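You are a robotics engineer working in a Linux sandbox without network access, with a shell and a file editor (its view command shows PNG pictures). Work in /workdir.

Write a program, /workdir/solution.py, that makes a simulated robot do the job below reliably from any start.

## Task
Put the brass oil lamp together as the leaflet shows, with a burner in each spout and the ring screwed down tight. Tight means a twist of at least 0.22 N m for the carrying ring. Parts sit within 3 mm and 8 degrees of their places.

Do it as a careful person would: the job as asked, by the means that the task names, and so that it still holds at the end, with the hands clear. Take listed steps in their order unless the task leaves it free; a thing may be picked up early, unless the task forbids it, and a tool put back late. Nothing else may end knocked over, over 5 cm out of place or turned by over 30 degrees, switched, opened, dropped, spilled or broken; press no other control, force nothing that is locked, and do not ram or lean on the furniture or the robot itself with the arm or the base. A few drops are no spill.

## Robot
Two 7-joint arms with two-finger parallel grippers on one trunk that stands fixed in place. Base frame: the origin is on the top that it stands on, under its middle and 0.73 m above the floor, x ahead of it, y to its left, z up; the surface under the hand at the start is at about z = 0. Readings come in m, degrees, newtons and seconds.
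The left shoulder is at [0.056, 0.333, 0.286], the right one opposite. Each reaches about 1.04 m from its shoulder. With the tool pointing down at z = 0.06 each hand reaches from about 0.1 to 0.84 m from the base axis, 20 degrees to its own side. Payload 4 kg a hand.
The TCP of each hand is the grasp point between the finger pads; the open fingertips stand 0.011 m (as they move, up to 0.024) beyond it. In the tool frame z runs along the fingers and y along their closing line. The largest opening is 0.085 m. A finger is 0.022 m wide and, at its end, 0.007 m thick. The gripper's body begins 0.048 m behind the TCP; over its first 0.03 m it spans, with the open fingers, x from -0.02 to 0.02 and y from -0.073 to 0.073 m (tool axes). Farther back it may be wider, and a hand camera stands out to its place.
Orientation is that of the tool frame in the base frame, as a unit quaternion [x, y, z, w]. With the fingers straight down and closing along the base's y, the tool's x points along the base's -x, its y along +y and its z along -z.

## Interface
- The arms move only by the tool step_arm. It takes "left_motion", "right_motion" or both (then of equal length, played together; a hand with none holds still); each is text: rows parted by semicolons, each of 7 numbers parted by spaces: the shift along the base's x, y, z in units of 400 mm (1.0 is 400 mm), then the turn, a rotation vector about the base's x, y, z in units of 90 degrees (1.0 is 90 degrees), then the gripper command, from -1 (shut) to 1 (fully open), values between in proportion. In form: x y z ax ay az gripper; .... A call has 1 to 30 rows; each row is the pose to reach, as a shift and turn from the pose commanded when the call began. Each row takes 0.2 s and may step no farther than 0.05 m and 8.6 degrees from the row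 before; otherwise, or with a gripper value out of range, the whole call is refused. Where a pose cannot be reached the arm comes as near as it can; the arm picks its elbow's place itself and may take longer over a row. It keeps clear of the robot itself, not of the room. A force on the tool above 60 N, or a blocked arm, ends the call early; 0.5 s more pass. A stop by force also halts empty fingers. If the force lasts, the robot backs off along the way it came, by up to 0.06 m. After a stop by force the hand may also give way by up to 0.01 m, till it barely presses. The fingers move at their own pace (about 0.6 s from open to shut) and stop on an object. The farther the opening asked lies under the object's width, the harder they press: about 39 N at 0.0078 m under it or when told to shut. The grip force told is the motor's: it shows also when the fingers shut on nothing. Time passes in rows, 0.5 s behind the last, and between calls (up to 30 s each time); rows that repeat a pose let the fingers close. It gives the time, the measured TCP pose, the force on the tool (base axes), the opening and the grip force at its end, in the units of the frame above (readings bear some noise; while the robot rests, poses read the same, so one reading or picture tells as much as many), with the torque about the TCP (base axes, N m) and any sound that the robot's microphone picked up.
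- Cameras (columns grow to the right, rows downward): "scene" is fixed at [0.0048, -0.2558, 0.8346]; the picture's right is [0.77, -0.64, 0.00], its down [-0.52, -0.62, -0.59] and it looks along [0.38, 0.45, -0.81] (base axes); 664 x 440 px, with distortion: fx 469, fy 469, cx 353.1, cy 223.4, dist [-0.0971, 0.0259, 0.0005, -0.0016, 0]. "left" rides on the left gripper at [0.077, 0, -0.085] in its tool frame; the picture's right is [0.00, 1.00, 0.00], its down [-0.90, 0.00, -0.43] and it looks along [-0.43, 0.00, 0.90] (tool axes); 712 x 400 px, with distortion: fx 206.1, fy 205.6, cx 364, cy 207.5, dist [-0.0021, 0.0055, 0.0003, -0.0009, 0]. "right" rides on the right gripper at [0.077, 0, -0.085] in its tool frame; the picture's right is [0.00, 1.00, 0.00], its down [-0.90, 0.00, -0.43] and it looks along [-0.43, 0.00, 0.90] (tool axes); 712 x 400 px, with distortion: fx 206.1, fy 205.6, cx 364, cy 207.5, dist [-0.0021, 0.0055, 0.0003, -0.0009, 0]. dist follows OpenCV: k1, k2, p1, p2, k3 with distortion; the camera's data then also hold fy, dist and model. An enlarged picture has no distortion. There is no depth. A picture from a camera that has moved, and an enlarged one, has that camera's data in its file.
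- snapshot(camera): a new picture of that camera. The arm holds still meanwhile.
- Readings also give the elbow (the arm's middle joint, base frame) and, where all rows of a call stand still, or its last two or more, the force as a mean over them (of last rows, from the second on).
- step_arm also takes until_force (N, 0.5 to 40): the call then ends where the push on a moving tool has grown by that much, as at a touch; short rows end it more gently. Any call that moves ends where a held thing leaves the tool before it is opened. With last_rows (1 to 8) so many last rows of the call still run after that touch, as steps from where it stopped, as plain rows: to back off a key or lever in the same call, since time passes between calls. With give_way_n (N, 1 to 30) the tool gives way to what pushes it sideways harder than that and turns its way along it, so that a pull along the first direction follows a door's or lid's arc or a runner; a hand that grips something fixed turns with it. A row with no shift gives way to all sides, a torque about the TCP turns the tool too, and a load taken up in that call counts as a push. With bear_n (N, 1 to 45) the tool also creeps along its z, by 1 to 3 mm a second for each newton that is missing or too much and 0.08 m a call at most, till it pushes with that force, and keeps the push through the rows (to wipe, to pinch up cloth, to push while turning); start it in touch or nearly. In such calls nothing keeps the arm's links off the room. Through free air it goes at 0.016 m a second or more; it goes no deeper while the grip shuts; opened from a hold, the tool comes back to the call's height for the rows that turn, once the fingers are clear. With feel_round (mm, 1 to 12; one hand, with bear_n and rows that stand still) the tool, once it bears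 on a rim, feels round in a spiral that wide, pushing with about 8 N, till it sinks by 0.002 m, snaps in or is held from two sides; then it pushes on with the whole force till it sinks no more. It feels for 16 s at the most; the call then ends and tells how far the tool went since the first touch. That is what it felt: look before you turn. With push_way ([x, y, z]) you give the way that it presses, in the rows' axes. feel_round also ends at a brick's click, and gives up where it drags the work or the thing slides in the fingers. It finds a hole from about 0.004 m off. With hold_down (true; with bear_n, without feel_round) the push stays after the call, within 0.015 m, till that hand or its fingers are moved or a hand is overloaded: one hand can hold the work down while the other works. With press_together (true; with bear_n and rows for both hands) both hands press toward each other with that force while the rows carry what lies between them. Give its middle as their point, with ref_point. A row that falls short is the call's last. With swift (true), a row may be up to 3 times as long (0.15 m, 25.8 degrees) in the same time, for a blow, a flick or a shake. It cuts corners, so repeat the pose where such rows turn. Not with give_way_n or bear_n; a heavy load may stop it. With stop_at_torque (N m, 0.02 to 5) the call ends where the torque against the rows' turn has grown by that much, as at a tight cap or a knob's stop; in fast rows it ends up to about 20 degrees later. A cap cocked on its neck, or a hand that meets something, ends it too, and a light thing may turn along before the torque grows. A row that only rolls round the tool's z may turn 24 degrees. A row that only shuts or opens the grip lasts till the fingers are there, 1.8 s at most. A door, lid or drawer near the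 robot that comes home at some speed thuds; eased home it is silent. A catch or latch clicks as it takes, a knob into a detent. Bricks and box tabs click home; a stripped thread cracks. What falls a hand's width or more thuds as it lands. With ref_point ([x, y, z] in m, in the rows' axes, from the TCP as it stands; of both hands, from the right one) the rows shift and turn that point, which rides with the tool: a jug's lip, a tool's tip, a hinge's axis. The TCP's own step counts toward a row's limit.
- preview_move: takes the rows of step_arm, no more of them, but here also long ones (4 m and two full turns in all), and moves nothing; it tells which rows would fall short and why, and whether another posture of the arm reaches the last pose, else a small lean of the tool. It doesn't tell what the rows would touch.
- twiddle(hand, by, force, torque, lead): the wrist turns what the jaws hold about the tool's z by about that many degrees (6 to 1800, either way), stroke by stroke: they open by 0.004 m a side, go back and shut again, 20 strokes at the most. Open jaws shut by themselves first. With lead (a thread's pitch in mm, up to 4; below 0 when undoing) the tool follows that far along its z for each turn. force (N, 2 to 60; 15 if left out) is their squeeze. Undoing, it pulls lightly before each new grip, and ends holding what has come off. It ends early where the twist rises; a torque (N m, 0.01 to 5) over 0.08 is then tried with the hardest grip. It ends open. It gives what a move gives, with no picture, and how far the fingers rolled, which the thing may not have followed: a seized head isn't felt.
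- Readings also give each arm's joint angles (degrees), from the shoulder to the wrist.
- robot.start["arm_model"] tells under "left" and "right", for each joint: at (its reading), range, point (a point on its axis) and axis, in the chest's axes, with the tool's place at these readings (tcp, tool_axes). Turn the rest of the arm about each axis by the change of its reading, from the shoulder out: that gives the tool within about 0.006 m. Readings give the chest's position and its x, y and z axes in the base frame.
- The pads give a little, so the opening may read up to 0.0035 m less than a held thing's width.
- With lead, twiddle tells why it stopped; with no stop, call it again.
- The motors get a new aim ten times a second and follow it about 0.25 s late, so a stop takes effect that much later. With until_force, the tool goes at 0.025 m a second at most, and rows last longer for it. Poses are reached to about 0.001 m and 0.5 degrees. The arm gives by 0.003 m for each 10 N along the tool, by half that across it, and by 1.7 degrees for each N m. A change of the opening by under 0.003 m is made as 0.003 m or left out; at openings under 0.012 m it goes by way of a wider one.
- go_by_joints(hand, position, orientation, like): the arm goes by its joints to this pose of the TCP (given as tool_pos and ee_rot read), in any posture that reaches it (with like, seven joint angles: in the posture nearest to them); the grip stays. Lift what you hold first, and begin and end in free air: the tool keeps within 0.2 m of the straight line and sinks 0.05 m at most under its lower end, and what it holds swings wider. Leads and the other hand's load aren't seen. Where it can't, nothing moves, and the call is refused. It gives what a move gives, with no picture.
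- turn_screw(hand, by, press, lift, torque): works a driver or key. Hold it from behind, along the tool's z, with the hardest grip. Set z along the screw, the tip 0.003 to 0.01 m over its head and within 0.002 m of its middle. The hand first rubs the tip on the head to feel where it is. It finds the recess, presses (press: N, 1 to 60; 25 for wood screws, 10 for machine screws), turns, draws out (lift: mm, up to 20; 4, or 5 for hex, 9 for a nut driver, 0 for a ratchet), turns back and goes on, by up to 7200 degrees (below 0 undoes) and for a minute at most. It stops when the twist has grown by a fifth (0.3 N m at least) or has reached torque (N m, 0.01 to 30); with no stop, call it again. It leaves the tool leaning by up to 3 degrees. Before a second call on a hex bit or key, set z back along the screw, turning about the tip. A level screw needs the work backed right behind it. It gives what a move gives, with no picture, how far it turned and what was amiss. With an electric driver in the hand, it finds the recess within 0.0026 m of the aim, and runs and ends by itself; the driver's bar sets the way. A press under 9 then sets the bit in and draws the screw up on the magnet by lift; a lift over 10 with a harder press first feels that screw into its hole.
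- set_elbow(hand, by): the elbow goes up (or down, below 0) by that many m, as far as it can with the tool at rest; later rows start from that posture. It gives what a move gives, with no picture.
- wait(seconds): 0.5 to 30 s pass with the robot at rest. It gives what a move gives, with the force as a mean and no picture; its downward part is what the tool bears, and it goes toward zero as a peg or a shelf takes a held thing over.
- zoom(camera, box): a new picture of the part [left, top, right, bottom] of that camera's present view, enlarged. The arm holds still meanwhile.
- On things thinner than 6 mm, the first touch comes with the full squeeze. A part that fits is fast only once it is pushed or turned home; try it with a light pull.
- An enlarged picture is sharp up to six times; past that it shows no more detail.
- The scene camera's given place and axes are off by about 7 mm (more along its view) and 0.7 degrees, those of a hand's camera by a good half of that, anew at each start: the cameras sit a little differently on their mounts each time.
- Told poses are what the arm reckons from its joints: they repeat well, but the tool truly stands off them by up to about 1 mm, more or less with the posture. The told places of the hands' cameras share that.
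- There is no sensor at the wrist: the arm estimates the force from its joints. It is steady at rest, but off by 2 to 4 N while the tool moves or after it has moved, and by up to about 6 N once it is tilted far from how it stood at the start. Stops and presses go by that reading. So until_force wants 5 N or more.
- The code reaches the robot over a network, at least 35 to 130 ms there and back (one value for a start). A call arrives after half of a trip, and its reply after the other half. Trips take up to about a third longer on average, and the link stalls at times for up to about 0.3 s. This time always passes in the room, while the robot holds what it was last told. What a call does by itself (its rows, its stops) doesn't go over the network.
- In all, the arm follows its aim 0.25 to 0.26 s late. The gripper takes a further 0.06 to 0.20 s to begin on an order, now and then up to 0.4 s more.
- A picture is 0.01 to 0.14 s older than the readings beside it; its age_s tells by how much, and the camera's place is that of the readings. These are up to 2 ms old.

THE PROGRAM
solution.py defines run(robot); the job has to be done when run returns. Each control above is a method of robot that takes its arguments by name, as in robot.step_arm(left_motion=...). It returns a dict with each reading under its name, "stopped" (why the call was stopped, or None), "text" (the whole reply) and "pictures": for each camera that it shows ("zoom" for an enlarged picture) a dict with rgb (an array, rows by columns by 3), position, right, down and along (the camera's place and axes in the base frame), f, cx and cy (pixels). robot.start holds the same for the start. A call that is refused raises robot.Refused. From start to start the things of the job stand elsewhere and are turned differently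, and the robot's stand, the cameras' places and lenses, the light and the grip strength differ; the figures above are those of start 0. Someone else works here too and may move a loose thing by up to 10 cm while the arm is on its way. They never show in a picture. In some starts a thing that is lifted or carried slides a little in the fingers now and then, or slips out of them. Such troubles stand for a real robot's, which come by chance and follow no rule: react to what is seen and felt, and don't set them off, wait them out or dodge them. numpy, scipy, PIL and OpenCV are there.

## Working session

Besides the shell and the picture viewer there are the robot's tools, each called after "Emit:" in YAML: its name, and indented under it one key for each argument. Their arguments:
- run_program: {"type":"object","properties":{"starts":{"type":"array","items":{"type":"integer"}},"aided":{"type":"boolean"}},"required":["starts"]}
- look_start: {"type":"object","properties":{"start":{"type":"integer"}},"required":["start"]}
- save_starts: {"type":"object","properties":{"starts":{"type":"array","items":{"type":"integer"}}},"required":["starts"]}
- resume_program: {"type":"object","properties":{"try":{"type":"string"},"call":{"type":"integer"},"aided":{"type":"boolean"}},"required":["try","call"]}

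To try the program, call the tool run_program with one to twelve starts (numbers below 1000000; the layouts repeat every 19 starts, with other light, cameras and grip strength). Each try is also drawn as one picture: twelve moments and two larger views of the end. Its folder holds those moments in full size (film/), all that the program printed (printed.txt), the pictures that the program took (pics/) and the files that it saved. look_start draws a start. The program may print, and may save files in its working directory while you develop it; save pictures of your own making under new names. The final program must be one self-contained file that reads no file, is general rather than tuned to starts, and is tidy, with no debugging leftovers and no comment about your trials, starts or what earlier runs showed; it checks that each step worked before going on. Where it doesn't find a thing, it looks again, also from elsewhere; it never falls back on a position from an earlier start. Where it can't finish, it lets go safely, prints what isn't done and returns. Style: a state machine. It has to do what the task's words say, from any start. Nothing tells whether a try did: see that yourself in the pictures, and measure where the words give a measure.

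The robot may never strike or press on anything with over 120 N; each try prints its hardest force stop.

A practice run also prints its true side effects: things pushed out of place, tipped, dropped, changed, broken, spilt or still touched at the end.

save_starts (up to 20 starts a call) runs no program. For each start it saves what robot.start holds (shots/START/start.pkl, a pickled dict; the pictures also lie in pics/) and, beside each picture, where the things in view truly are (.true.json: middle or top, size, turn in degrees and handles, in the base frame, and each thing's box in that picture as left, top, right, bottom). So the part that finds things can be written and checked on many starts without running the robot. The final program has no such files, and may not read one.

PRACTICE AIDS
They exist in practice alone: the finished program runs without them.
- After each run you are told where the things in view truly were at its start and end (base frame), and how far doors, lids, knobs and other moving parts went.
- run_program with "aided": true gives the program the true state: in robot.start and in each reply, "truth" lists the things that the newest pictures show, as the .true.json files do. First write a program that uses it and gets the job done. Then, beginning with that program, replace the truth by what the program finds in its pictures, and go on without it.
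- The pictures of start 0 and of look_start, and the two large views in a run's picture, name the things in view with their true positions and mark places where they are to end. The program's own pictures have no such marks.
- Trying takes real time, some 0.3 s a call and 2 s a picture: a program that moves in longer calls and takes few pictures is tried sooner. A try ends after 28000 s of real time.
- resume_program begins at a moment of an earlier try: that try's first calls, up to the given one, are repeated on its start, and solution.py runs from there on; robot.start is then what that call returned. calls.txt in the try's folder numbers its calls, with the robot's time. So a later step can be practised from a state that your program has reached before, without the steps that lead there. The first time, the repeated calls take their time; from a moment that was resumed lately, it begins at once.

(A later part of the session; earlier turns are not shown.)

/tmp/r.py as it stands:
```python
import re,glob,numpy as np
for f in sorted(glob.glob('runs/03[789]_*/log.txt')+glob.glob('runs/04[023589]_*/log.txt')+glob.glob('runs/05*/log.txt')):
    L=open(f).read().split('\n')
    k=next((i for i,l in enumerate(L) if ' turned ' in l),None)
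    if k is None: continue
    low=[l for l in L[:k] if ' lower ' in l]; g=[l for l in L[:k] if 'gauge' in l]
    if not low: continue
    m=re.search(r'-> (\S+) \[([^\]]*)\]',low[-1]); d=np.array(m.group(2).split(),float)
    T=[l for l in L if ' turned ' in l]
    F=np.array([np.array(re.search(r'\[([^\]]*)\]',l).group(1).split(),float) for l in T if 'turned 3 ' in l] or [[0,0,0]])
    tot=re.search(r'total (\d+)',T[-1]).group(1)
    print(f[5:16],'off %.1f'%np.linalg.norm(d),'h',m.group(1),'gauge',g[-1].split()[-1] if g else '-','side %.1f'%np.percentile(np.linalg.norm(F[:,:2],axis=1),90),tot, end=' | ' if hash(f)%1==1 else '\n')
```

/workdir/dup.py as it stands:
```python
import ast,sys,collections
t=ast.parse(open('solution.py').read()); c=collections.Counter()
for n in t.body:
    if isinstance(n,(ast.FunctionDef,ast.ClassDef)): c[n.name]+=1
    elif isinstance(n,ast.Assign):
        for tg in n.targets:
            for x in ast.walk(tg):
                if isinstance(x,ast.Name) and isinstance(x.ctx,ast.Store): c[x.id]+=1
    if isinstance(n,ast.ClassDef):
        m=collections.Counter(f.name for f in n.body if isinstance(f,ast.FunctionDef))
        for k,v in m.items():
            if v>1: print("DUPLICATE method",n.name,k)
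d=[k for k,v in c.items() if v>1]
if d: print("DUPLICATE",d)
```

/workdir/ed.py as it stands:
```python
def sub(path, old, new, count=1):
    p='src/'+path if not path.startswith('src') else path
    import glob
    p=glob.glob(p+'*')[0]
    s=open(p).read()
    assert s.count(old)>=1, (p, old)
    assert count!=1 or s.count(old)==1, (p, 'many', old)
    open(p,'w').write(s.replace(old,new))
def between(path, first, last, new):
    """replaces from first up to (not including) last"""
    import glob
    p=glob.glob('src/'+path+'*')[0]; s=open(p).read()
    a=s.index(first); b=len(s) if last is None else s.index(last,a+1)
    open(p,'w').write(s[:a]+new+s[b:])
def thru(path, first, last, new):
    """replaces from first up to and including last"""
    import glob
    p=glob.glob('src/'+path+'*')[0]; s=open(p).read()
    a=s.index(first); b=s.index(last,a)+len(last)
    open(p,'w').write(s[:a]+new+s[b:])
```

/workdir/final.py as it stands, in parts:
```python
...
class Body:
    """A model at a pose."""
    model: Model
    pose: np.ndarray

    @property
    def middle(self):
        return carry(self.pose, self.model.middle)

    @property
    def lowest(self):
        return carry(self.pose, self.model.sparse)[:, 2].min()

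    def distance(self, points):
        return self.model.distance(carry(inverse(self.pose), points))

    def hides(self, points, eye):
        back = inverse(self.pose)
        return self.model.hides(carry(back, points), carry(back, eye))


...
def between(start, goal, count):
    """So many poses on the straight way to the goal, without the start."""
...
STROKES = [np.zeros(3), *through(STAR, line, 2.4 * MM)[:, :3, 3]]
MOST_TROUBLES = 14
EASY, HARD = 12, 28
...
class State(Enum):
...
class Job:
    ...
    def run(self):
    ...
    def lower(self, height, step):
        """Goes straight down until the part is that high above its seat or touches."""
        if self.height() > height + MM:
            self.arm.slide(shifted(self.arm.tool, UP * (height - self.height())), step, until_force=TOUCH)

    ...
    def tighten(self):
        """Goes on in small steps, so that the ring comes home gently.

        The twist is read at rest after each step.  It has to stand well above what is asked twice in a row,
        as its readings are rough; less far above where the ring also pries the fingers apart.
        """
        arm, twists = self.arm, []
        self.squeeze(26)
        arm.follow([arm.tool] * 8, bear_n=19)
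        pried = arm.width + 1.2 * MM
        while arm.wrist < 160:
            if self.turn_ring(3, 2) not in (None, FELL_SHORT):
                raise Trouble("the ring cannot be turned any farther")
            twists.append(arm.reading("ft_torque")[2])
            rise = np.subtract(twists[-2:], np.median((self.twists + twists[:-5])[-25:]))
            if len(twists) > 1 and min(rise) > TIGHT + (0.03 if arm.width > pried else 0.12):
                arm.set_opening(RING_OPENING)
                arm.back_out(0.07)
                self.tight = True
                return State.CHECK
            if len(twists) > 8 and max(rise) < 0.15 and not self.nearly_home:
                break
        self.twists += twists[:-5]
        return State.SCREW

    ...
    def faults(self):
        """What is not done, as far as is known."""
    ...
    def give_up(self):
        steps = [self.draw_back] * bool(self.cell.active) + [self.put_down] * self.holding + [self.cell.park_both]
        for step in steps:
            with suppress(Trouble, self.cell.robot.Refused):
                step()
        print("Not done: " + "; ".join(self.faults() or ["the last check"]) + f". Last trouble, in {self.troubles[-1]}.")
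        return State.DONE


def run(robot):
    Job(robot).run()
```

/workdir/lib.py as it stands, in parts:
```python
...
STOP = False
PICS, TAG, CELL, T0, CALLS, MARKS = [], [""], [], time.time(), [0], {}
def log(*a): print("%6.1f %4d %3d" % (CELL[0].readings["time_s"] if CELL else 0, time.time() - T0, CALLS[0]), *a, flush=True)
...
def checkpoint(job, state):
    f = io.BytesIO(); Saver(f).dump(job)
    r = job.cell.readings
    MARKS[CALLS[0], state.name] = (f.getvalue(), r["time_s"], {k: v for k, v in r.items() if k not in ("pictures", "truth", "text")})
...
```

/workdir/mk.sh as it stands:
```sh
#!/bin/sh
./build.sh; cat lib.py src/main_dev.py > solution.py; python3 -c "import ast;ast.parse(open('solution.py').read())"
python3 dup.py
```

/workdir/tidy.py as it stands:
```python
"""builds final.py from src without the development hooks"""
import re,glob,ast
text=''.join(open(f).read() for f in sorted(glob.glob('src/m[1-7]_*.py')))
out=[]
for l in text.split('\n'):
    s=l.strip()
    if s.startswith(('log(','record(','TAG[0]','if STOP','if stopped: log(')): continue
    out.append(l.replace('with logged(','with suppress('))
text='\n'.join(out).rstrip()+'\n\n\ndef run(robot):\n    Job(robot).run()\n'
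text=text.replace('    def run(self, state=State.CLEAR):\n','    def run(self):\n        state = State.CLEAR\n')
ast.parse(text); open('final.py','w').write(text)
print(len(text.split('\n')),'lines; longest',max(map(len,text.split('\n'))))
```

Emit:
run_program:
  starts: [95,96,97,98,99,100,101,102]
  aided: true

```text
start 95: the program ran to its end; ended at 1061 s after 556 calls; force stops 0; side effects: none; picture: runs/050_start95/film.png
truly, at the start (base frame, m): lamp foot middle [0.395, 0.141, 0.111], turned -68.0 degrees; lamp font middle [0.315, 0.383, 0.039], turned -50.0 degrees; wick burner middle [0.387, 0.028, 0.017], turned -94.0 degrees; wick burner middle [0.167, -0.033, 0.017], turned 49.0 degrees; wick burner middle [0.34, -0.008, 0.023], turned -90.0 degrees; wick burner middle [0.34, -0.06, 0.023], turned -90.0 degrees; font dome middle [0.503, 0.41, 0.036], turned 105.0 degrees; shade holder middle [0.395, -0.09, 0.04], turned 93.0 degrees; carrying ring middle [0.301, -0.157, 0.013], turned 84.0 degrees; burner board middle [0.385, -0.06, 0.013], turned -90.0 degrees; pegged board middle [0.385, 0.36, 0.013], turned -90.0 degrees; lamp leaflet middle [0.606, 0.15, 0.133], turned -90.0 degrees
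truly, at the end (base frame, m): lamp foot middle [0.396, 0.143, 0.111], turned -69.0 degrees; lamp font middle [0.396, 0.143, 0.123], turned -152.0 degrees; wick burner middle [0.454, 0.174, 0.141], turned -97.0 degrees; wick burner middle [0.365, 0.202, 0.141], turned 126.0 degrees; wick burner middle [0.427, 0.085, 0.141], turned -67.0 degrees; wick burner middle [0.338, 0.112, 0.141], turned -73.0 degrees; font dome middle [0.397, 0.142, 0.166], turned 71.0 degrees; shade holder middle [0.396, 0.143, 0.21], turned 118.0 degrees; carrying ring middle [0.396, 0.143, 0.241], turned -17.0 degrees
end t=1061 mounted=8 tight=True troubles=[]

start 96: the program ran to its end; ended at 1258 s after 698 calls; force stops 0; side effects: none; picture: runs/050_start96/film.png
truly, at the start (base frame, m): lamp foot middle [0.355, -0.141, 0.111], turned -131.0 degrees; lamp font middle [0.352, 0.16, 0.025], turned -166.0 degrees; wick burner middle [0.285, -0.308, 0.023], turned -90.0 degrees; wick burner middle [0.167, -0.327, 0.017], turned 121.0 degrees; wick burner middle [0.34, -0.308, 0.023], turned -90.0 degrees; wick burner middle [0.34, -0.36, 0.023], turned -90.0 degrees; font dome middle [0.479, 0.161, 0.028], turned 121.0 degrees; shade holder middle [0.373, -0.491, 0.024], turned 162.0 degrees; carrying ring middle [0.441, -0.341, 0.024], turned 129.0 degrees; lamp leaflet middle [0.606, -0.15, 0.133], turned -90.0 degrees; pegged board middle [0.385, 0.06, 0.013], turned -90.0 degrees; burner board middle [0.385, -0.36, 0.013], turned -90.0 degrees
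truly, at the end (base frame, m): lamp foot middle [0.356, -0.14, 0.111], turned -131.0 degrees; lamp font middle [0.356, -0.14, 0.123], turned -174.0 degrees; wick burner middle [0.363, -0.205, 0.141], turned -127.0 degrees; wick burner middle [0.29, -0.147, 0.141], turned 45.0 degrees; wick burner middle [0.349, -0.074, 0.141], turned -42.0 degrees; wick burner middle [0.422, -0.133, 0.141], turned -37.0 degrees; font dome middle [0.356, -0.141, 0.166], turned 29.0 degrees; shade holder middle [0.356, -0.141, 0.21], turned -84.0 degrees; carrying ring middle [0.356, -0.14, 0.241], turned -33.0 degrees
end t=1258 mounted=8 tight=True troubles=['pick: a part slipped out of the right hand']

start 97: the program ran to its end; ended at 1219 s after 574 calls; force stops 0; side effects: none; picture: runs/050_start97/film.png
truly, at the start (base frame, m): lamp foot middle [0.348, -0.068, 0.111], turned -5.0 degrees; lamp font middle [0.288, 0.137, 0.039], turned 75.0 degrees; wick burner middle [0.283, -0.15, 0.008], turned -180.0 degrees; wick burner middle [0.19, -0.251, 0.017], turned 168.0 degrees; wick burner middle [0.356, -0.152, 0.008], turned 2.0 degrees; wick burner middle [0.309, -0.393, 0.017], turned -163.0 degrees; font dome middle [0.427, 0.192, 0.036], turned 150.0 degrees; shade holder middle [0.434, -0.334, 0.04], turned -103.0 degrees; carrying ring middle [0.312, -0.233, 0.024], turned 25.0 degrees; lamp leaflet middle [0.604, -0.042, 0.133], turned -89.0 degrees; burner board middle [0.387, -0.257, 0.013], turned -89.0 degrees; pegged board middle [0.378, 0.163, 0.013], turned -89.0 degrees
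truly, at the end (base frame, m): lamp foot middle [0.349, -0.068, 0.111], turned -5.0 degrees; lamp font middle [0.349, -0.068, 0.123], turned 103.0 degrees; wick burner middle [0.413, -0.053, 0.141], turned -13.0 degrees; wick burner middle [0.334, -0.004, 0.141], turned -162.0 degrees; wick burner middle [0.364, -0.132, 0.141], turned -40.0 degrees; wick burner middle [0.284, -0.083, 0.141], turned -48.0 degrees; font dome middle [0.349, -0.068, 0.166], turned 89.0 degrees; shade holder middle [0.349, -0.068, 0.21], turned -77.0 degrees; carrying ring middle [0.349, -0.068, 0.241], turned -30.0 degrees
end t=1218 mounted=8 tight=True troubles=[]

start 98: the program ran to its end; ended at 1043 s after 556 calls; force stops 0; side effects: none; picture: runs/050_start98/film.png
truly, at the start (base frame, m): lamp foot middle [0.337, 0.121, 0.111], turned -79.0 degrees; lamp font middle [0.249, 0.415, 0.025], turned -160.0 degrees; wick burner middle [0.335, -0.001, 0.008], turned -178.0 degrees; wick burner middle [0.171, -0.128, 0.017], turned -118.0 degrees; wick burner middle [0.213, 0.008, 0.008], turned 11.0 degrees; wick burner middle [0.29, -0.11, 0.023], turned -90.0 degrees; font dome middle [0.452, 0.447, 0.016], turned -154.0 degrees; shade holder middle [0.372, -0.147, 0.04], turned 59.0 degrees; carrying ring middle [0.283, -0.203, 0.017], turned -168.0 degrees; burner board middle [0.335, -0.11, 0.013], turned -90.0 degrees; pegged board middle [0.335, 0.31, 0.013], turned -90.0 degrees; lamp leaflet middle [0.556, 0.1, 0.133], turned -90.0 degrees
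truly, at the end (base frame, m): lamp foot middle [0.338, 0.122, 0.111], turned -79.0 degrees; lamp font middle [0.339, 0.122, 0.123], turned 54.0 degrees; wick burner middle [0.377, 0.175, 0.141], turned 67.0 degrees; wick burner middle [0.392, 0.083, 0.141], turned 148.0 degrees; wick burner middle [0.285, 0.161, 0.141], turned -103.0 degrees; wick burner middle [0.3, 0.069, 0.141], turned -109.0 degrees; font dome middle [0.338, 0.121, 0.166], turned -101.0 degrees; shade holder middle [0.338, 0.122, 0.21], turned 54.0 degrees; carrying ring middle [0.338, 0.122, 0.241], turned 175.0 degrees
end t=1043 mounted=8 tight=True troubles=[]

start 99: the program ran to its end; ended at 1235 s after 736 calls; force stops 0; side effects: none; picture: runs/050_start99/film.png
truly, at the start (base frame, m): lamp foot middle [0.312, 0.102, 0.111], turned -128.0 degrees; lamp font middle [0.25, 0.383, 0.039], turned 117.0 degrees; wick burner middle [0.204, -0.022, 0.017], turned 11.0 degrees; wick burner middle [0.29, -0.058, 0.023], turned -90.0 degrees; wick burner middle [0.319, -0.256, 0.017], turned -53.0 degrees; font dome middle [0.42, 0.31, 0.036], turned -90.0 degrees; shade holder middle [0.417, -0.231, 0.021], turned -6.0 degrees; carrying ring middle [0.285, -0.178, 0.024], turned 151.0 degrees; lamp leaflet middle [0.556, 0.1, 0.133], turned -90.0 degrees; burner board middle [0.335, -0.11, 0.013], turned -90.0 degrees; pegged board middle [0.335, 0.31, 0.013], turned -90.0 degrees
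truly, at the end (base frame, m): lamp foot middle [0.312, 0.1, 0.111], turned -129.0 degrees; lamp font middle [0.312, 0.101, 0.123], turned -2.0 degrees; wick burner middle [0.31, 0.035, 0.141], turned 37.0 degrees; wick burner middle [0.246, 0.103, 0.141], turned 126.0 degrees; wick burner middle [0.378, 0.099, 0.141], turned -62.0 degrees; wick burner middle [0.315, 0.167, 0.141], turned 16.0 degrees; font dome middle [0.312, 0.1, 0.166], turned -141.0 degrees; shade holder middle [0.312, 0.1, 0.21], turned 88.0 degrees; carrying ring middle [0.312, 0.1, 0.241], turned -115.0 degrees
truly, parts that move: pink pastry box inner wall turns from 90 (shut) to 0 (open) degrees: 0 at the start, 0 to 0 on the way, 0 at the end
end t=1234 mounted=8 tight=True troubles=['aim: a part slipped out of the right hand', 'pick: a part slipped out of the right hand']

start 100: the program ran to its end; ended at 1059 s after 557 calls; force stops 0; side effects: none; picture: runs/050_start100/film.png
truly, at the start (base frame, m): lamp foot middle [0.32, 0.096, 0.111], turned 17.0 degrees; lamp font middle [0.248, 0.384, 0.039], turned 106.0 degrees; wick burner middle [0.201, -0.048, 0.017], turned 178.0 degrees; wick burner middle [0.125, -0.111, 0.017], turned 176.0 degrees; wick burner middle [0.298, -0.022, 0.017], turned 92.0 degrees; wick burner middle [0.29, -0.11, 0.023], turned -90.0 degrees; font dome middle [0.387, 0.368, 0.036], turned -32.0 degrees; shade holder middle [0.363, -0.183, 0.04], turned -107.0 degrees; carrying ring middle [0.284, -0.218, 0.008], turned -73.0 degrees; lamp leaflet middle [0.556, 0.1, 0.133], turned -90.0 degrees; burner board middle [0.335, -0.11, 0.013], turned -90.0 degrees; pegged board middle [0.335, 0.31, 0.013], turned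 -90.0 degrees
truly, at the end (base frame, m): lamp foot middle [0.321, 0.097, 0.111], turned 16.0 degrees; lamp font middle [0.321, 0.097, 0.123], turned -8.0 degrees; wick burner middle [0.386, 0.088, 0.141], turned -168.0 degrees; wick burner middle [0.311, 0.032, 0.141], turned -140.0 degrees; wick burner middle [0.256, 0.106, 0.141], turned 109.0 degrees; wick burner middle [0.33, 0.162, 0.141], turned -62.0 degrees; font dome middle [0.321, 0.096, 0.166], turned -70.0 degrees; shade holder middle [0.321, 0.096, 0.21], turned -98.0 degrees; carrying ring middle [0.321, 0.097, 0.241], turned -13.0 degrees
end t=1058 mounted=8 tight=True troubles=[]

start 101: the program ran to its end; ended at 1272 s after 645 calls; force stops 0; side effects: none; picture: runs/050_start101/film.png
truly, at the start (base frame, m): lamp foot middle [0.378, 0.158, 0.111], turned 112.0 degrees; lamp font middle [0.368, 0.395, 0.039], turned -166.0 degrees; wick burner middle [0.28, 0.028, 0.017], turned 25.0 degrees; wick burner middle [0.224, -0.098, 0.017], turned -157.0 degrees; wick burner middle [0.336, 0.051, 0.008], turned 177.0 degrees; wick burner middle [0.34, -0.06, 0.023], turned -90.0 degrees; font dome middle [0.529, 0.427, 0.028], turned 58.0 degrees; shade holder middle [0.322, -0.177, 0.024], turned -178.0 degrees; carrying ring middle [0.389, -0.062, 0.024], turned -154.0 degrees; pegged board middle [0.385, 0.36, 0.013], turned -90.0 degrees; burner board middle [0.385, -0.06, 0.013], turned -90.0 degrees; lamp leaflet middle [0.606, 0.15, 0.133], turned -90.0 degrees
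truly, at the end (base frame, m): lamp foot middle [0.379, 0.159, 0.111], turned 111.0 degrees; lamp font middle [0.379, 0.159, 0.123], turned 167.0 degrees; wick burner middle [0.363, 0.094, 0.141], turned 31.0 degrees; wick burner middle [0.443, 0.144, 0.141], turned -54.0 degrees; wick burner middle [0.315, 0.174, 0.141], turned -157.0 degrees; wick burner middle [0.394, 0.223, 0.141], turned -57.0 degrees; font dome middle [0.379, 0.159, 0.166], turned 11.0 degrees; shade holder middle [0.379, 0.159, 0.21], turned 77.0 degrees; carrying ring middle [0.379, 0.159, 0.241], turned -14.0 degrees
end t=1272 mounted=8 tight=True troubles=['aim: a part slipped out of the left hand']

start 102: the program ran to its end; ended at 1133 s after 583 calls; force stops 0; side effects: none; picture: runs/050_start102/film.png
truly, at the start (base frame, m): lamp foot middle [0.36, -0.168, 0.111], turned -168.0 degrees; lamp font middle [0.271, 0.069, 0.039], turned -7.0 degrees; wick burner middle [0.285, -0.308, 0.023], turned -90.0 degrees; wick burner middle [0.136, -0.363, 0.017], turned -3.0 degrees; wick burner middle [0.379, -0.272, 0.017], turned 32.0 degrees; wick burner middle [0.308, -0.497, 0.017], turned 72.0 degrees; font dome middle [0.565, 0.145, 0.016], turned -71.0 degrees; shade holder middle [0.429, -0.432, 0.04], turned 138.0 degrees; carrying ring middle [0.309, -0.375, 0.024], turned -88.0 degrees; lamp leaflet middle [0.606, -0.15, 0.133], turned -90.0 degrees; pegged board middle [0.385, 0.06, 0.013], turned -90.0 degrees; burner board middle [0.385, -0.36, 0.013], turned -90.0 degrees
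truly, at the end (base frame, m): lamp foot middle [0.36, -0.168, 0.111], turned -168.0 degrees; lamp font middle [0.36, -0.167, 0.123], turned -24.0 degrees; wick burner middle [0.299, -0.14, 0.141], turned 18.0 degrees; wick burner middle [0.42, -0.193, 0.141], turned 140.0 degrees; wick burner middle [0.333, -0.227, 0.141], turned 46.0 degrees; wick burner middle [0.386, -0.107, 0.141], turned 170.0 degrees; font dome middle [0.36, -0.168, 0.166], turned 119.0 degrees; shade holder middle [0.36, -0.168, 0.21], turned 156.0 degrees; carrying ring middle [0.36, -0.168, 0.241], turned -38.0 degrees
end t=1133 mounted=8 tight=True troubles=[]
```

```bash
cd /workdir; cp -r src src_050; grep -H JOLT runs/050_*/log.txt | grep -v "JOLT 2 "; for d in runs/050_*; do echo -n "$d "; grep "regrip" $d/log.txt | awk '{printf "%d ", $(NF-1)}'; grep turned $d/log.txt | tail -1 | cut -c18-;  grep rise $d/log.txt | tail -1 | cut -c18-; done; python3 /tmp/r.py | grep ^050; grep -A12 "TROUBLE" runs/050_start99/log.txt | cut -c1-130 | grep -v travel | head -30
```

```text
runs/050_start102/log.txt:1069.8 1456 543       JOLT 6 SCREW set_opening/grip_ring/regrip_ring
runs/050_start100 20 20 20 20 20 20 20 20 21   turned 3  total 1463 z 272.9 wrist 74 [-3.  -3.1 15.3] [-0.12  0.04  0.6 ] 0.0088
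     rise [0.38 0.5 ]
runs/050_start101 30 18 31 30 18 30 30 30 30   turned 3  total 1463 z 274.8 wrist 70 [-0.5 -1.3 17.2] [0.01 0.15 0.56] 0.0084
     rise [0.43 0.55]
runs/050_start102 26 27 26 18 26 26 19 19 0 19   turned 3  total 1457 z 275.0 wrist 69 [-3.3 -2.1 17. ] [-0.52 -0.07  0.52] 0.0082
     rise [0.36 0.37]
runs/050_start95 27 27 26 27 19 27 19 26 27   turned 3  total 1457 z 272.2 wrist 71 [-1.9 -2.6 18. ] [-0.25  0.04  0.4 ] 0.0079
     rise [0.42 0.46]
runs/050_start96 23 17 17 25 24 24 18 18 25 24 24   turned 3  total 1460 z 272.8 wrist 68 [-1.5  0.2 12.7] [-0.12  0.12  0.39] 0.0085
     rise [0.37 0.51]
runs/050_start97 20 21 21 20 20 21 20 20 20   turned 3  total 1466 z 268.1 wrist 72 [-1.9 -0.1 17. ] [-0.11  0.19  0.63] 0.0092
     rise [0.36 0.47]
runs/050_start98 21 20 21 21 20 21 20 20 20   turned 3  total 1454 z 269.7 wrist 66 [-4.  -1.7 15.1] [-0.22 -0.19  0.4 ] 0.008
     rise [0.35 0.36]
runs/050_start99 37 35 37 17 37 18 17 36 37   turned 3  total 1460 z 274.7 wrist 60 [ 0.8  5.7 14.8] [0.04 0.01 0.3 ] 0.0088
     rise [0.42 0.41]
050_start10 off 0.5 h 4.3 gauge -0.5 side 4.5 1463
050_start10 off 0.6 h 4.5 gauge -4.1 side 3.8 1463
050_start10 off 0.5 h 4.4 gauge 0.7 side 4.3 1457
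050_start95 off 0.7 h 4.3 gauge -0.9 side 5.5 1457
050_start96 off 0.3 h 4.6 gauge 4.0 side 6.5 1460
050_start97 off 0.3 h 4.6 gauge -2.5 side 4.9 1466
050_start98 off 0.3 h 4.8 gauge 3.6 side 6.5 1454
050_start99 off 2.1 h 4.6 gauge -1.8 side 5.7 1460
 718.1  877 416 TROUBLE a part slipped out of the right hand
 718.1  877 416 == RECOVER
 725.0  883 419 == SURVEY
 751.3  919 448    refit foot 0.99 0.95 [0.52 0.07 1.46] 0.2 deg
 751.3  919 448       lamp [0.52 0.07 1.46] 0.0 deg
--
 784.9  955 464 TROUBLE a part slipped out of the right hand
 784.9  955 464 == RECOVER
 790.9  960 467 == SURVEY
 818.9  995 496    refit foot 0.94 0.95 [ 0.   -0.   -0.29] 0.2 deg
 818.9  995 496       lamp [ 0.   -0.   -0.29] 0.0 deg
```

```bash
cd /workdir; cat > /tmp/q.py <<'EOF'
import re,glob,numpy as np,collections
B=collections.defaultdict(list); E=collections.defaultdict(list); per=[]
for f in sorted(glob.glob('runs/04[3589]_*/log.txt')+glob.glob('runs/05*/log.txt')):
    if 'start91' in f: continue
    L=open(f).read().split('\n'); pts=[]
    for l in L:
        m=re.search(r'turned (\d+)  total (\d+).*\[([^\]]*)\] (\S+)$',l)
        if m and int(m.group(1))<6 and int(m.group(2))>1370: pts.append((int(m.group(2)),float(m.group(3).split()[2])))
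    p=np.array(pts)
    if len(p)<10 or p[-1,0]>1490: continue
    base=np.median(p[p[:,0]<1425,1]); per.append((f[5:17],int(p[-1,0]),round(base,2),round(p[-4:,1].mean()-base,2)))
    for k,(a,t) in enumerate(p): B[int(a//4*4)].append(t-base); E[len(p)-1-k].append(t-base)
for a in sorted(B):
    if a>=1416: print(a,len(B[a]),'%.2f +- %.2f'%(np.mean(B[a]),np.std(B[a])),end=' | ')
print();print([ '%.2f'%np.mean(E[k]) for k in range(10)]); print('base',np.percentile([x[2] for x in per],[0,10,50,90,100])); print(sorted(per,key=lambda x:x[3])[:6])
EOF
python3 /tmp/q.py
```

```text
1416 62 -0.00 +- 0.07 | 1420 39 0.01 +- 0.07 | 1424 52 0.02 +- 0.07 | 1428 65 0.06 +- 0.07 | 1432 39 0.07 +- 0.07 | 1436 69 0.11 +- 0.08 | 1440 48 0.15 +- 0.08 | 1444 40 0.18 +- 0.09 | 1448 72 0.24 +- 0.09 | 1452 44 0.33 +- 0.08 | 1456 42 0.37 +- 0.10 | 1460 47 0.44 +- 0.09 | 1464 11 0.54 +- 0.06 | 1468 2 0.44 +- 0.03 | 1472 2 0.43 +- 0.08 | 1476 1 0.51 +- 0.00 | 
['0.49', '0.43', '0.30', '0.29', '0.26', '0.22', '0.17', '0.15', '0.10', '0.09']
base [-0.16  -0.13   0.02   0.128  0.24 ]
[('050_start102', 1457, np.float64(0.16), np.float64(0.26)), ('045_start72/', 1463, np.float64(0.07), np.float64(0.28)), ('049_start87/', 1457, np.float64(0.1), np.float64(0.3)), ('048_start86/', 1465, np.float64(0.06), np.float64(0.32)), ('043_start70/', 1459, np.float64(-0.16), np.float64(0.33)), ('049_start89/', 1460, np.float64(0.06), np.float64(0.33))]
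```

```bash
cd /workdir; export PYTHONPATH=$PYTHONPATH:/workdir; cat > /tmp/e.py <<'EOF'
from ed import *
sub('m7','MOST_TROUBLES = 14','MOST_TROUBLES, MOST_STEPS = 14, 400')
between('m7','    def run(self, state=State.CLEAR):','    @property\n    def holding','''    def run(self, state=State.CLEAR):
        steps = 0
        while state is not State.DONE:
            steps += 1
            if steps > MOST_STEPS or len(self.troubles) >= MOST_TROUBLES:
                state = State.GIVE_UP
            TAG[0] = state.name; log("==", state.name); checkpoint(self, state)
            try:
                state = getattr(self, state.name.lower())()
            except self.mishaps as trouble:
                log("TROUBLE", repr(trouble))
                self.troubles.append(f"{state.name.lower()}: {trouble}")
                state = State.RECOVER
                if STOP: return

    @property
    def mishaps(self):
        """What can end a state early: a failed check, a refused call, a fit that has no solution."""
        return Trouble, self.cell.robot.Refused, ValueError

''')
sub('m7','''            with suppress(Trouble, self.cell.robot.Refused):
                step()
        print("Not done: " + "; ".join(self.faults() or ["the last check"]) + f". Last trouble, in {self.troubles[-1]}.")
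''','''            with suppress(*self.mishaps):
                step()
        print("Not done: " + "; ".join(self.faults() or ["the last check"]) + ".")
        if self.troubles:
            print(f"The last trouble was in {self.troubles[-1]}.")
''')
sub('m7','        while arm.wrist < 160:\n','        while arm.wrist < 160 and len(twists) < 100:\n')
EOF
python3 /tmp/e.py; sed -i "s/'    def run(self):\\\\n        state = State.CLEAR\\\\n')/'    def run(self):\\\\n'); text=text.replace('        steps = 0\\\\n        while state','        state, steps = State.CLEAR, 0\\\\n        while state')/" tidy.py; ./mk.sh; python3 tidy.py; grep -n -A18 "    def run(self)" final.py; cat > unused.py <<'EOF'
import ast,re,collections
src=open('final.py').read(); t=ast.parse(src)
loads=collections.Counter()
for n in ast.walk(t):
    if isinstance(n,ast.Name) and isinstance(n.ctx,ast.Load): loads[n.id]+=1
    if isinstance(n,ast.Attribute) and isinstance(n.ctx,ast.Load): loads[n.attr]+=1
for n in ast.walk(t):
    if isinstance(n,(ast.FunctionDef,ast.ClassDef)) and not loads[n.name] and not n.name.startswith('__'): print('def',n.name,end='; ')
    if isinstance(n,ast.Attribute) and isinstance(n.ctx,ast.Store) and not loads[n.attr]: print('attr',n.attr,n.lineno)
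    if isinstance(n,ast.alias) and not loads[n.asname or n.name]: print('import',n.name)
print()
for n in t.body:
    if isinstance(n,ast.Assign):
        for x in ast.walk(n):
            if isinstance(x,ast.Name) and isinstance(x.ctx,ast.Store) and not loads[x.id]: print('const',x.id)
for f in ast.walk(t):
    if isinstance(f,ast.FunctionDef):
        l={x.id for x in ast.walk(f) if isinstance(x,ast.Name) and isinstance(x.ctx,ast.Load)}
        s={x.id for x in ast.walk(f) if isinstance(x,ast.Name) and isinstance(x.ctx,ast.Store)}|{a.arg for a in f.args.args}
        if s-l-{'_','self'}: print('local',f.name,s-l-{'_','self'})
import builtins
defined={x.id for x in ast.walk(t) if isinstance(x,ast.Name) and isinstance(x.ctx,ast.Store)}|{n.name for n in ast.walk(t) if isinstance(n,(ast.FunctionDef,ast.ClassDef,ast.ExceptHandler))}|{a.arg for a in ast.walk(t) if isinstance(a,ast.arg)}|{a.asname or a.name for a in ast.walk(t) if isinstance(a,ast.alias)}|set(dir(builtins))
print('undefined',{x.id for x in ast.walk(t) if isinstance(x,ast.Name)}-defined)
EOF
python3 unused.py; awk 'length>132{print FILENAME": "NR": "length}' final.py | wc -l; awk 'length>120' final.py | wc -l
```

```text
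2360 lines; longest 141
1849:    def run(self):
1850-        state, steps = State.CLEAR, 0
1851-        while state is not State.DONE:
1852-            steps += 1
1853-            if steps > MOST_STEPS or len(self.troubles) >= MOST_TROUBLES:
1854-                state = State.GIVE_UP
1855-            try:
1856-                state = getattr(self, state.name.lower())()
1857-            except self.mishaps as trouble:
1858-                self.troubles.append(f"{state.name.lower()}: {trouble}")
1859-                state = State.RECOVER
1860-
1861-    @property
1862-    def mishaps(self):
1863-        """What can end a state early: a failed check, a refused call, a fit that has no solution."""
1864-        return Trouble, self.cell.robot.Refused, ValueError
1865-
1866-    @property
1867-    def holding(self):
def clear; def choose; def pick; def release; def take_ring; def screw; def tighten; def recover; def set_down; def give_up; 
local refit {'both'}
undefined set()
5
54
```

```bash
cd /workdir; awk 'length>128{print NR": "$0}' final.py; grep -n '#' final.py | grep -v "# ----" 
```

```text
640:             covered = cv2.dilate(silhouette(view, printed) * ~view.blank | silhouette(view, solid), np.ones((7, 7), np.uint8)) > 0
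838:     elbow = ahead * way + np.sqrt(UPPER_ARM ** 2 - ahead ** 2) * (np.cos(swivel) * raised + np.sin(swivel) * np.cross(way, raised))
1002:         return next((via for via in vias if self.is_free([end, via, pose((*via[:2, 3], max(via[2, 3], HIGH)), via[:3, :3])])), None)
1038:         costs = efforts + strains + 8 * paths[:, 70, 2, 3] + 3 * np.linalg.norm(np.diff(paths[..., :3, 3], axis=1), axis=2).sum(1)
1134:         costs = 0.75 * (self is not self.cell.active) + 8 * ramp(-self.side * places[..., 1], 0.1, 0.35) + 20 * ramp(span, 0.58, 0.68)
1447:         checks = [(picks, wide, self.others), (picks, shut, self.others), (picks, shut + 2 * min(RELEASE, self.play), [self.part])]
1461:         costs = (self.hold.cost + 12 * (1 - covered) ** 2 + 60 * ramp(covered, 0.4, 0) + 2 * (1 - reserve) + (rows[:, 3] / 0.011) ** 2
1601:         room, headroom = (np.min([body.distance(spots + UP * height) for body in self.obstacles(part)], axis=0) - part.model.radius
1603:         reach = np.min([np.abs(np.linalg.norm((spots - shoulder)[:, :2], axis=1) - 0.37) for shoulder in SHOULDERS.values()], axis=0)
1604:         scores = np.minimum(room, 0.06) + 0.3 * np.minimum(headroom, 0.12) - 0.3 * reach - 0.03 * np.linalg.norm(spots - part.middle, axis=1)
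1769:         guesses += [Body(model, shifted(seat.pose, UP * rise) @ turn("z", spin)) for rise in ((0, 4 * MM) if model is RING else [0])
1835:     CLEAR, SURVEY, CHOOSE, PLAN, PICK, AIM, INSERT, RELEASE, TAKE_RING, SCREW, TIGHTEN, CHECK, RECOVER, SET_DOWN, GIVE_UP, DONE = range(16)
2306:         faults += ["the shade holder is not in line with the spouts" for shade in cell.on_lamp(SHADE) if not cell.in_line(shade, 7)]
326:# Each part's height on the foot (a burner's: on the font), and how far it slides on to get there, in m.
```

```bash
cd /workdir && ls && cat tidy.py && cat mk.sh && grep -n "both" src/m6_cell.py | head -30
```

```text
build.sh
bundle.py
dev.py
dup.py
ed.py
fake.py
final.py
ikfit.py
lg
lib.py
lib_old.py
mk.sh
mont.py
p1.py
p2.py
p3.py
p4.py
p5.py
p6.py
pics
rect.py
runs
shapefit.py
shots
solution.py
src
src_030
src_033
src_034
src_037
src_038
src_039
src_040
src_043
src_048
src_049
src_050
start0
synth.py
t1.py
t10.py
t11.py
t12.py
t13.py
t14.py
t2.py
t3.py
t4.py
t5.py
t6.py
t7.py
t8.py
t9.py
tab.py
tidy.py
tplan.py
tr.py
tsearch.py
unused.py
vw.py
"""builds final.py from src without the development hooks"""
import re,glob,ast
text=''.join(open(f).read() for f in sorted(glob.glob('src/m[1-7]_*.py')))
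out=[]
for l in text.split('\n'):
    s=l.strip()
    if s.startswith(('log(','record(','TAG[0]','if STOP','if stopped: log(')): continue
    out.append(l.replace('with logged(','with suppress('))
text='\n'.join(out).rstrip()+'\n\n\ndef run(robot):\n    Job(robot).run()\n'
text=text.replace('    def run(self, state=State.CLEAR):\n','    def run(self):\n'); text=text.replace('        steps = 0\n        while state','        state, steps = State.CLEAR, 0\n        while state')
ast.parse(text); open('final.py','w').write(text)
print(len(text.split('\n')),'lines; longest',max(map(len,text.split('\n'))))
#!/bin/sh
./build.sh; cat lib.py src/main_dev.py > solution.py; python3 -c "import ast;ast.parse(open('solution.py').read())"
python3 dup.py
94:    def park_both(self):
138:        new, both = fit_pose(views, seen, 2 * MM, slack, others, frame)
139:        log("   refit", body.model.name, "%.2f %.2f" % (agrees, both), (new.middle - body.middle) * 1e3, "%.1f deg" % apart(new.pose, body.pose)[1])
282:        """Looks over the whole table with both hands, each time from somewhat other places."""
```

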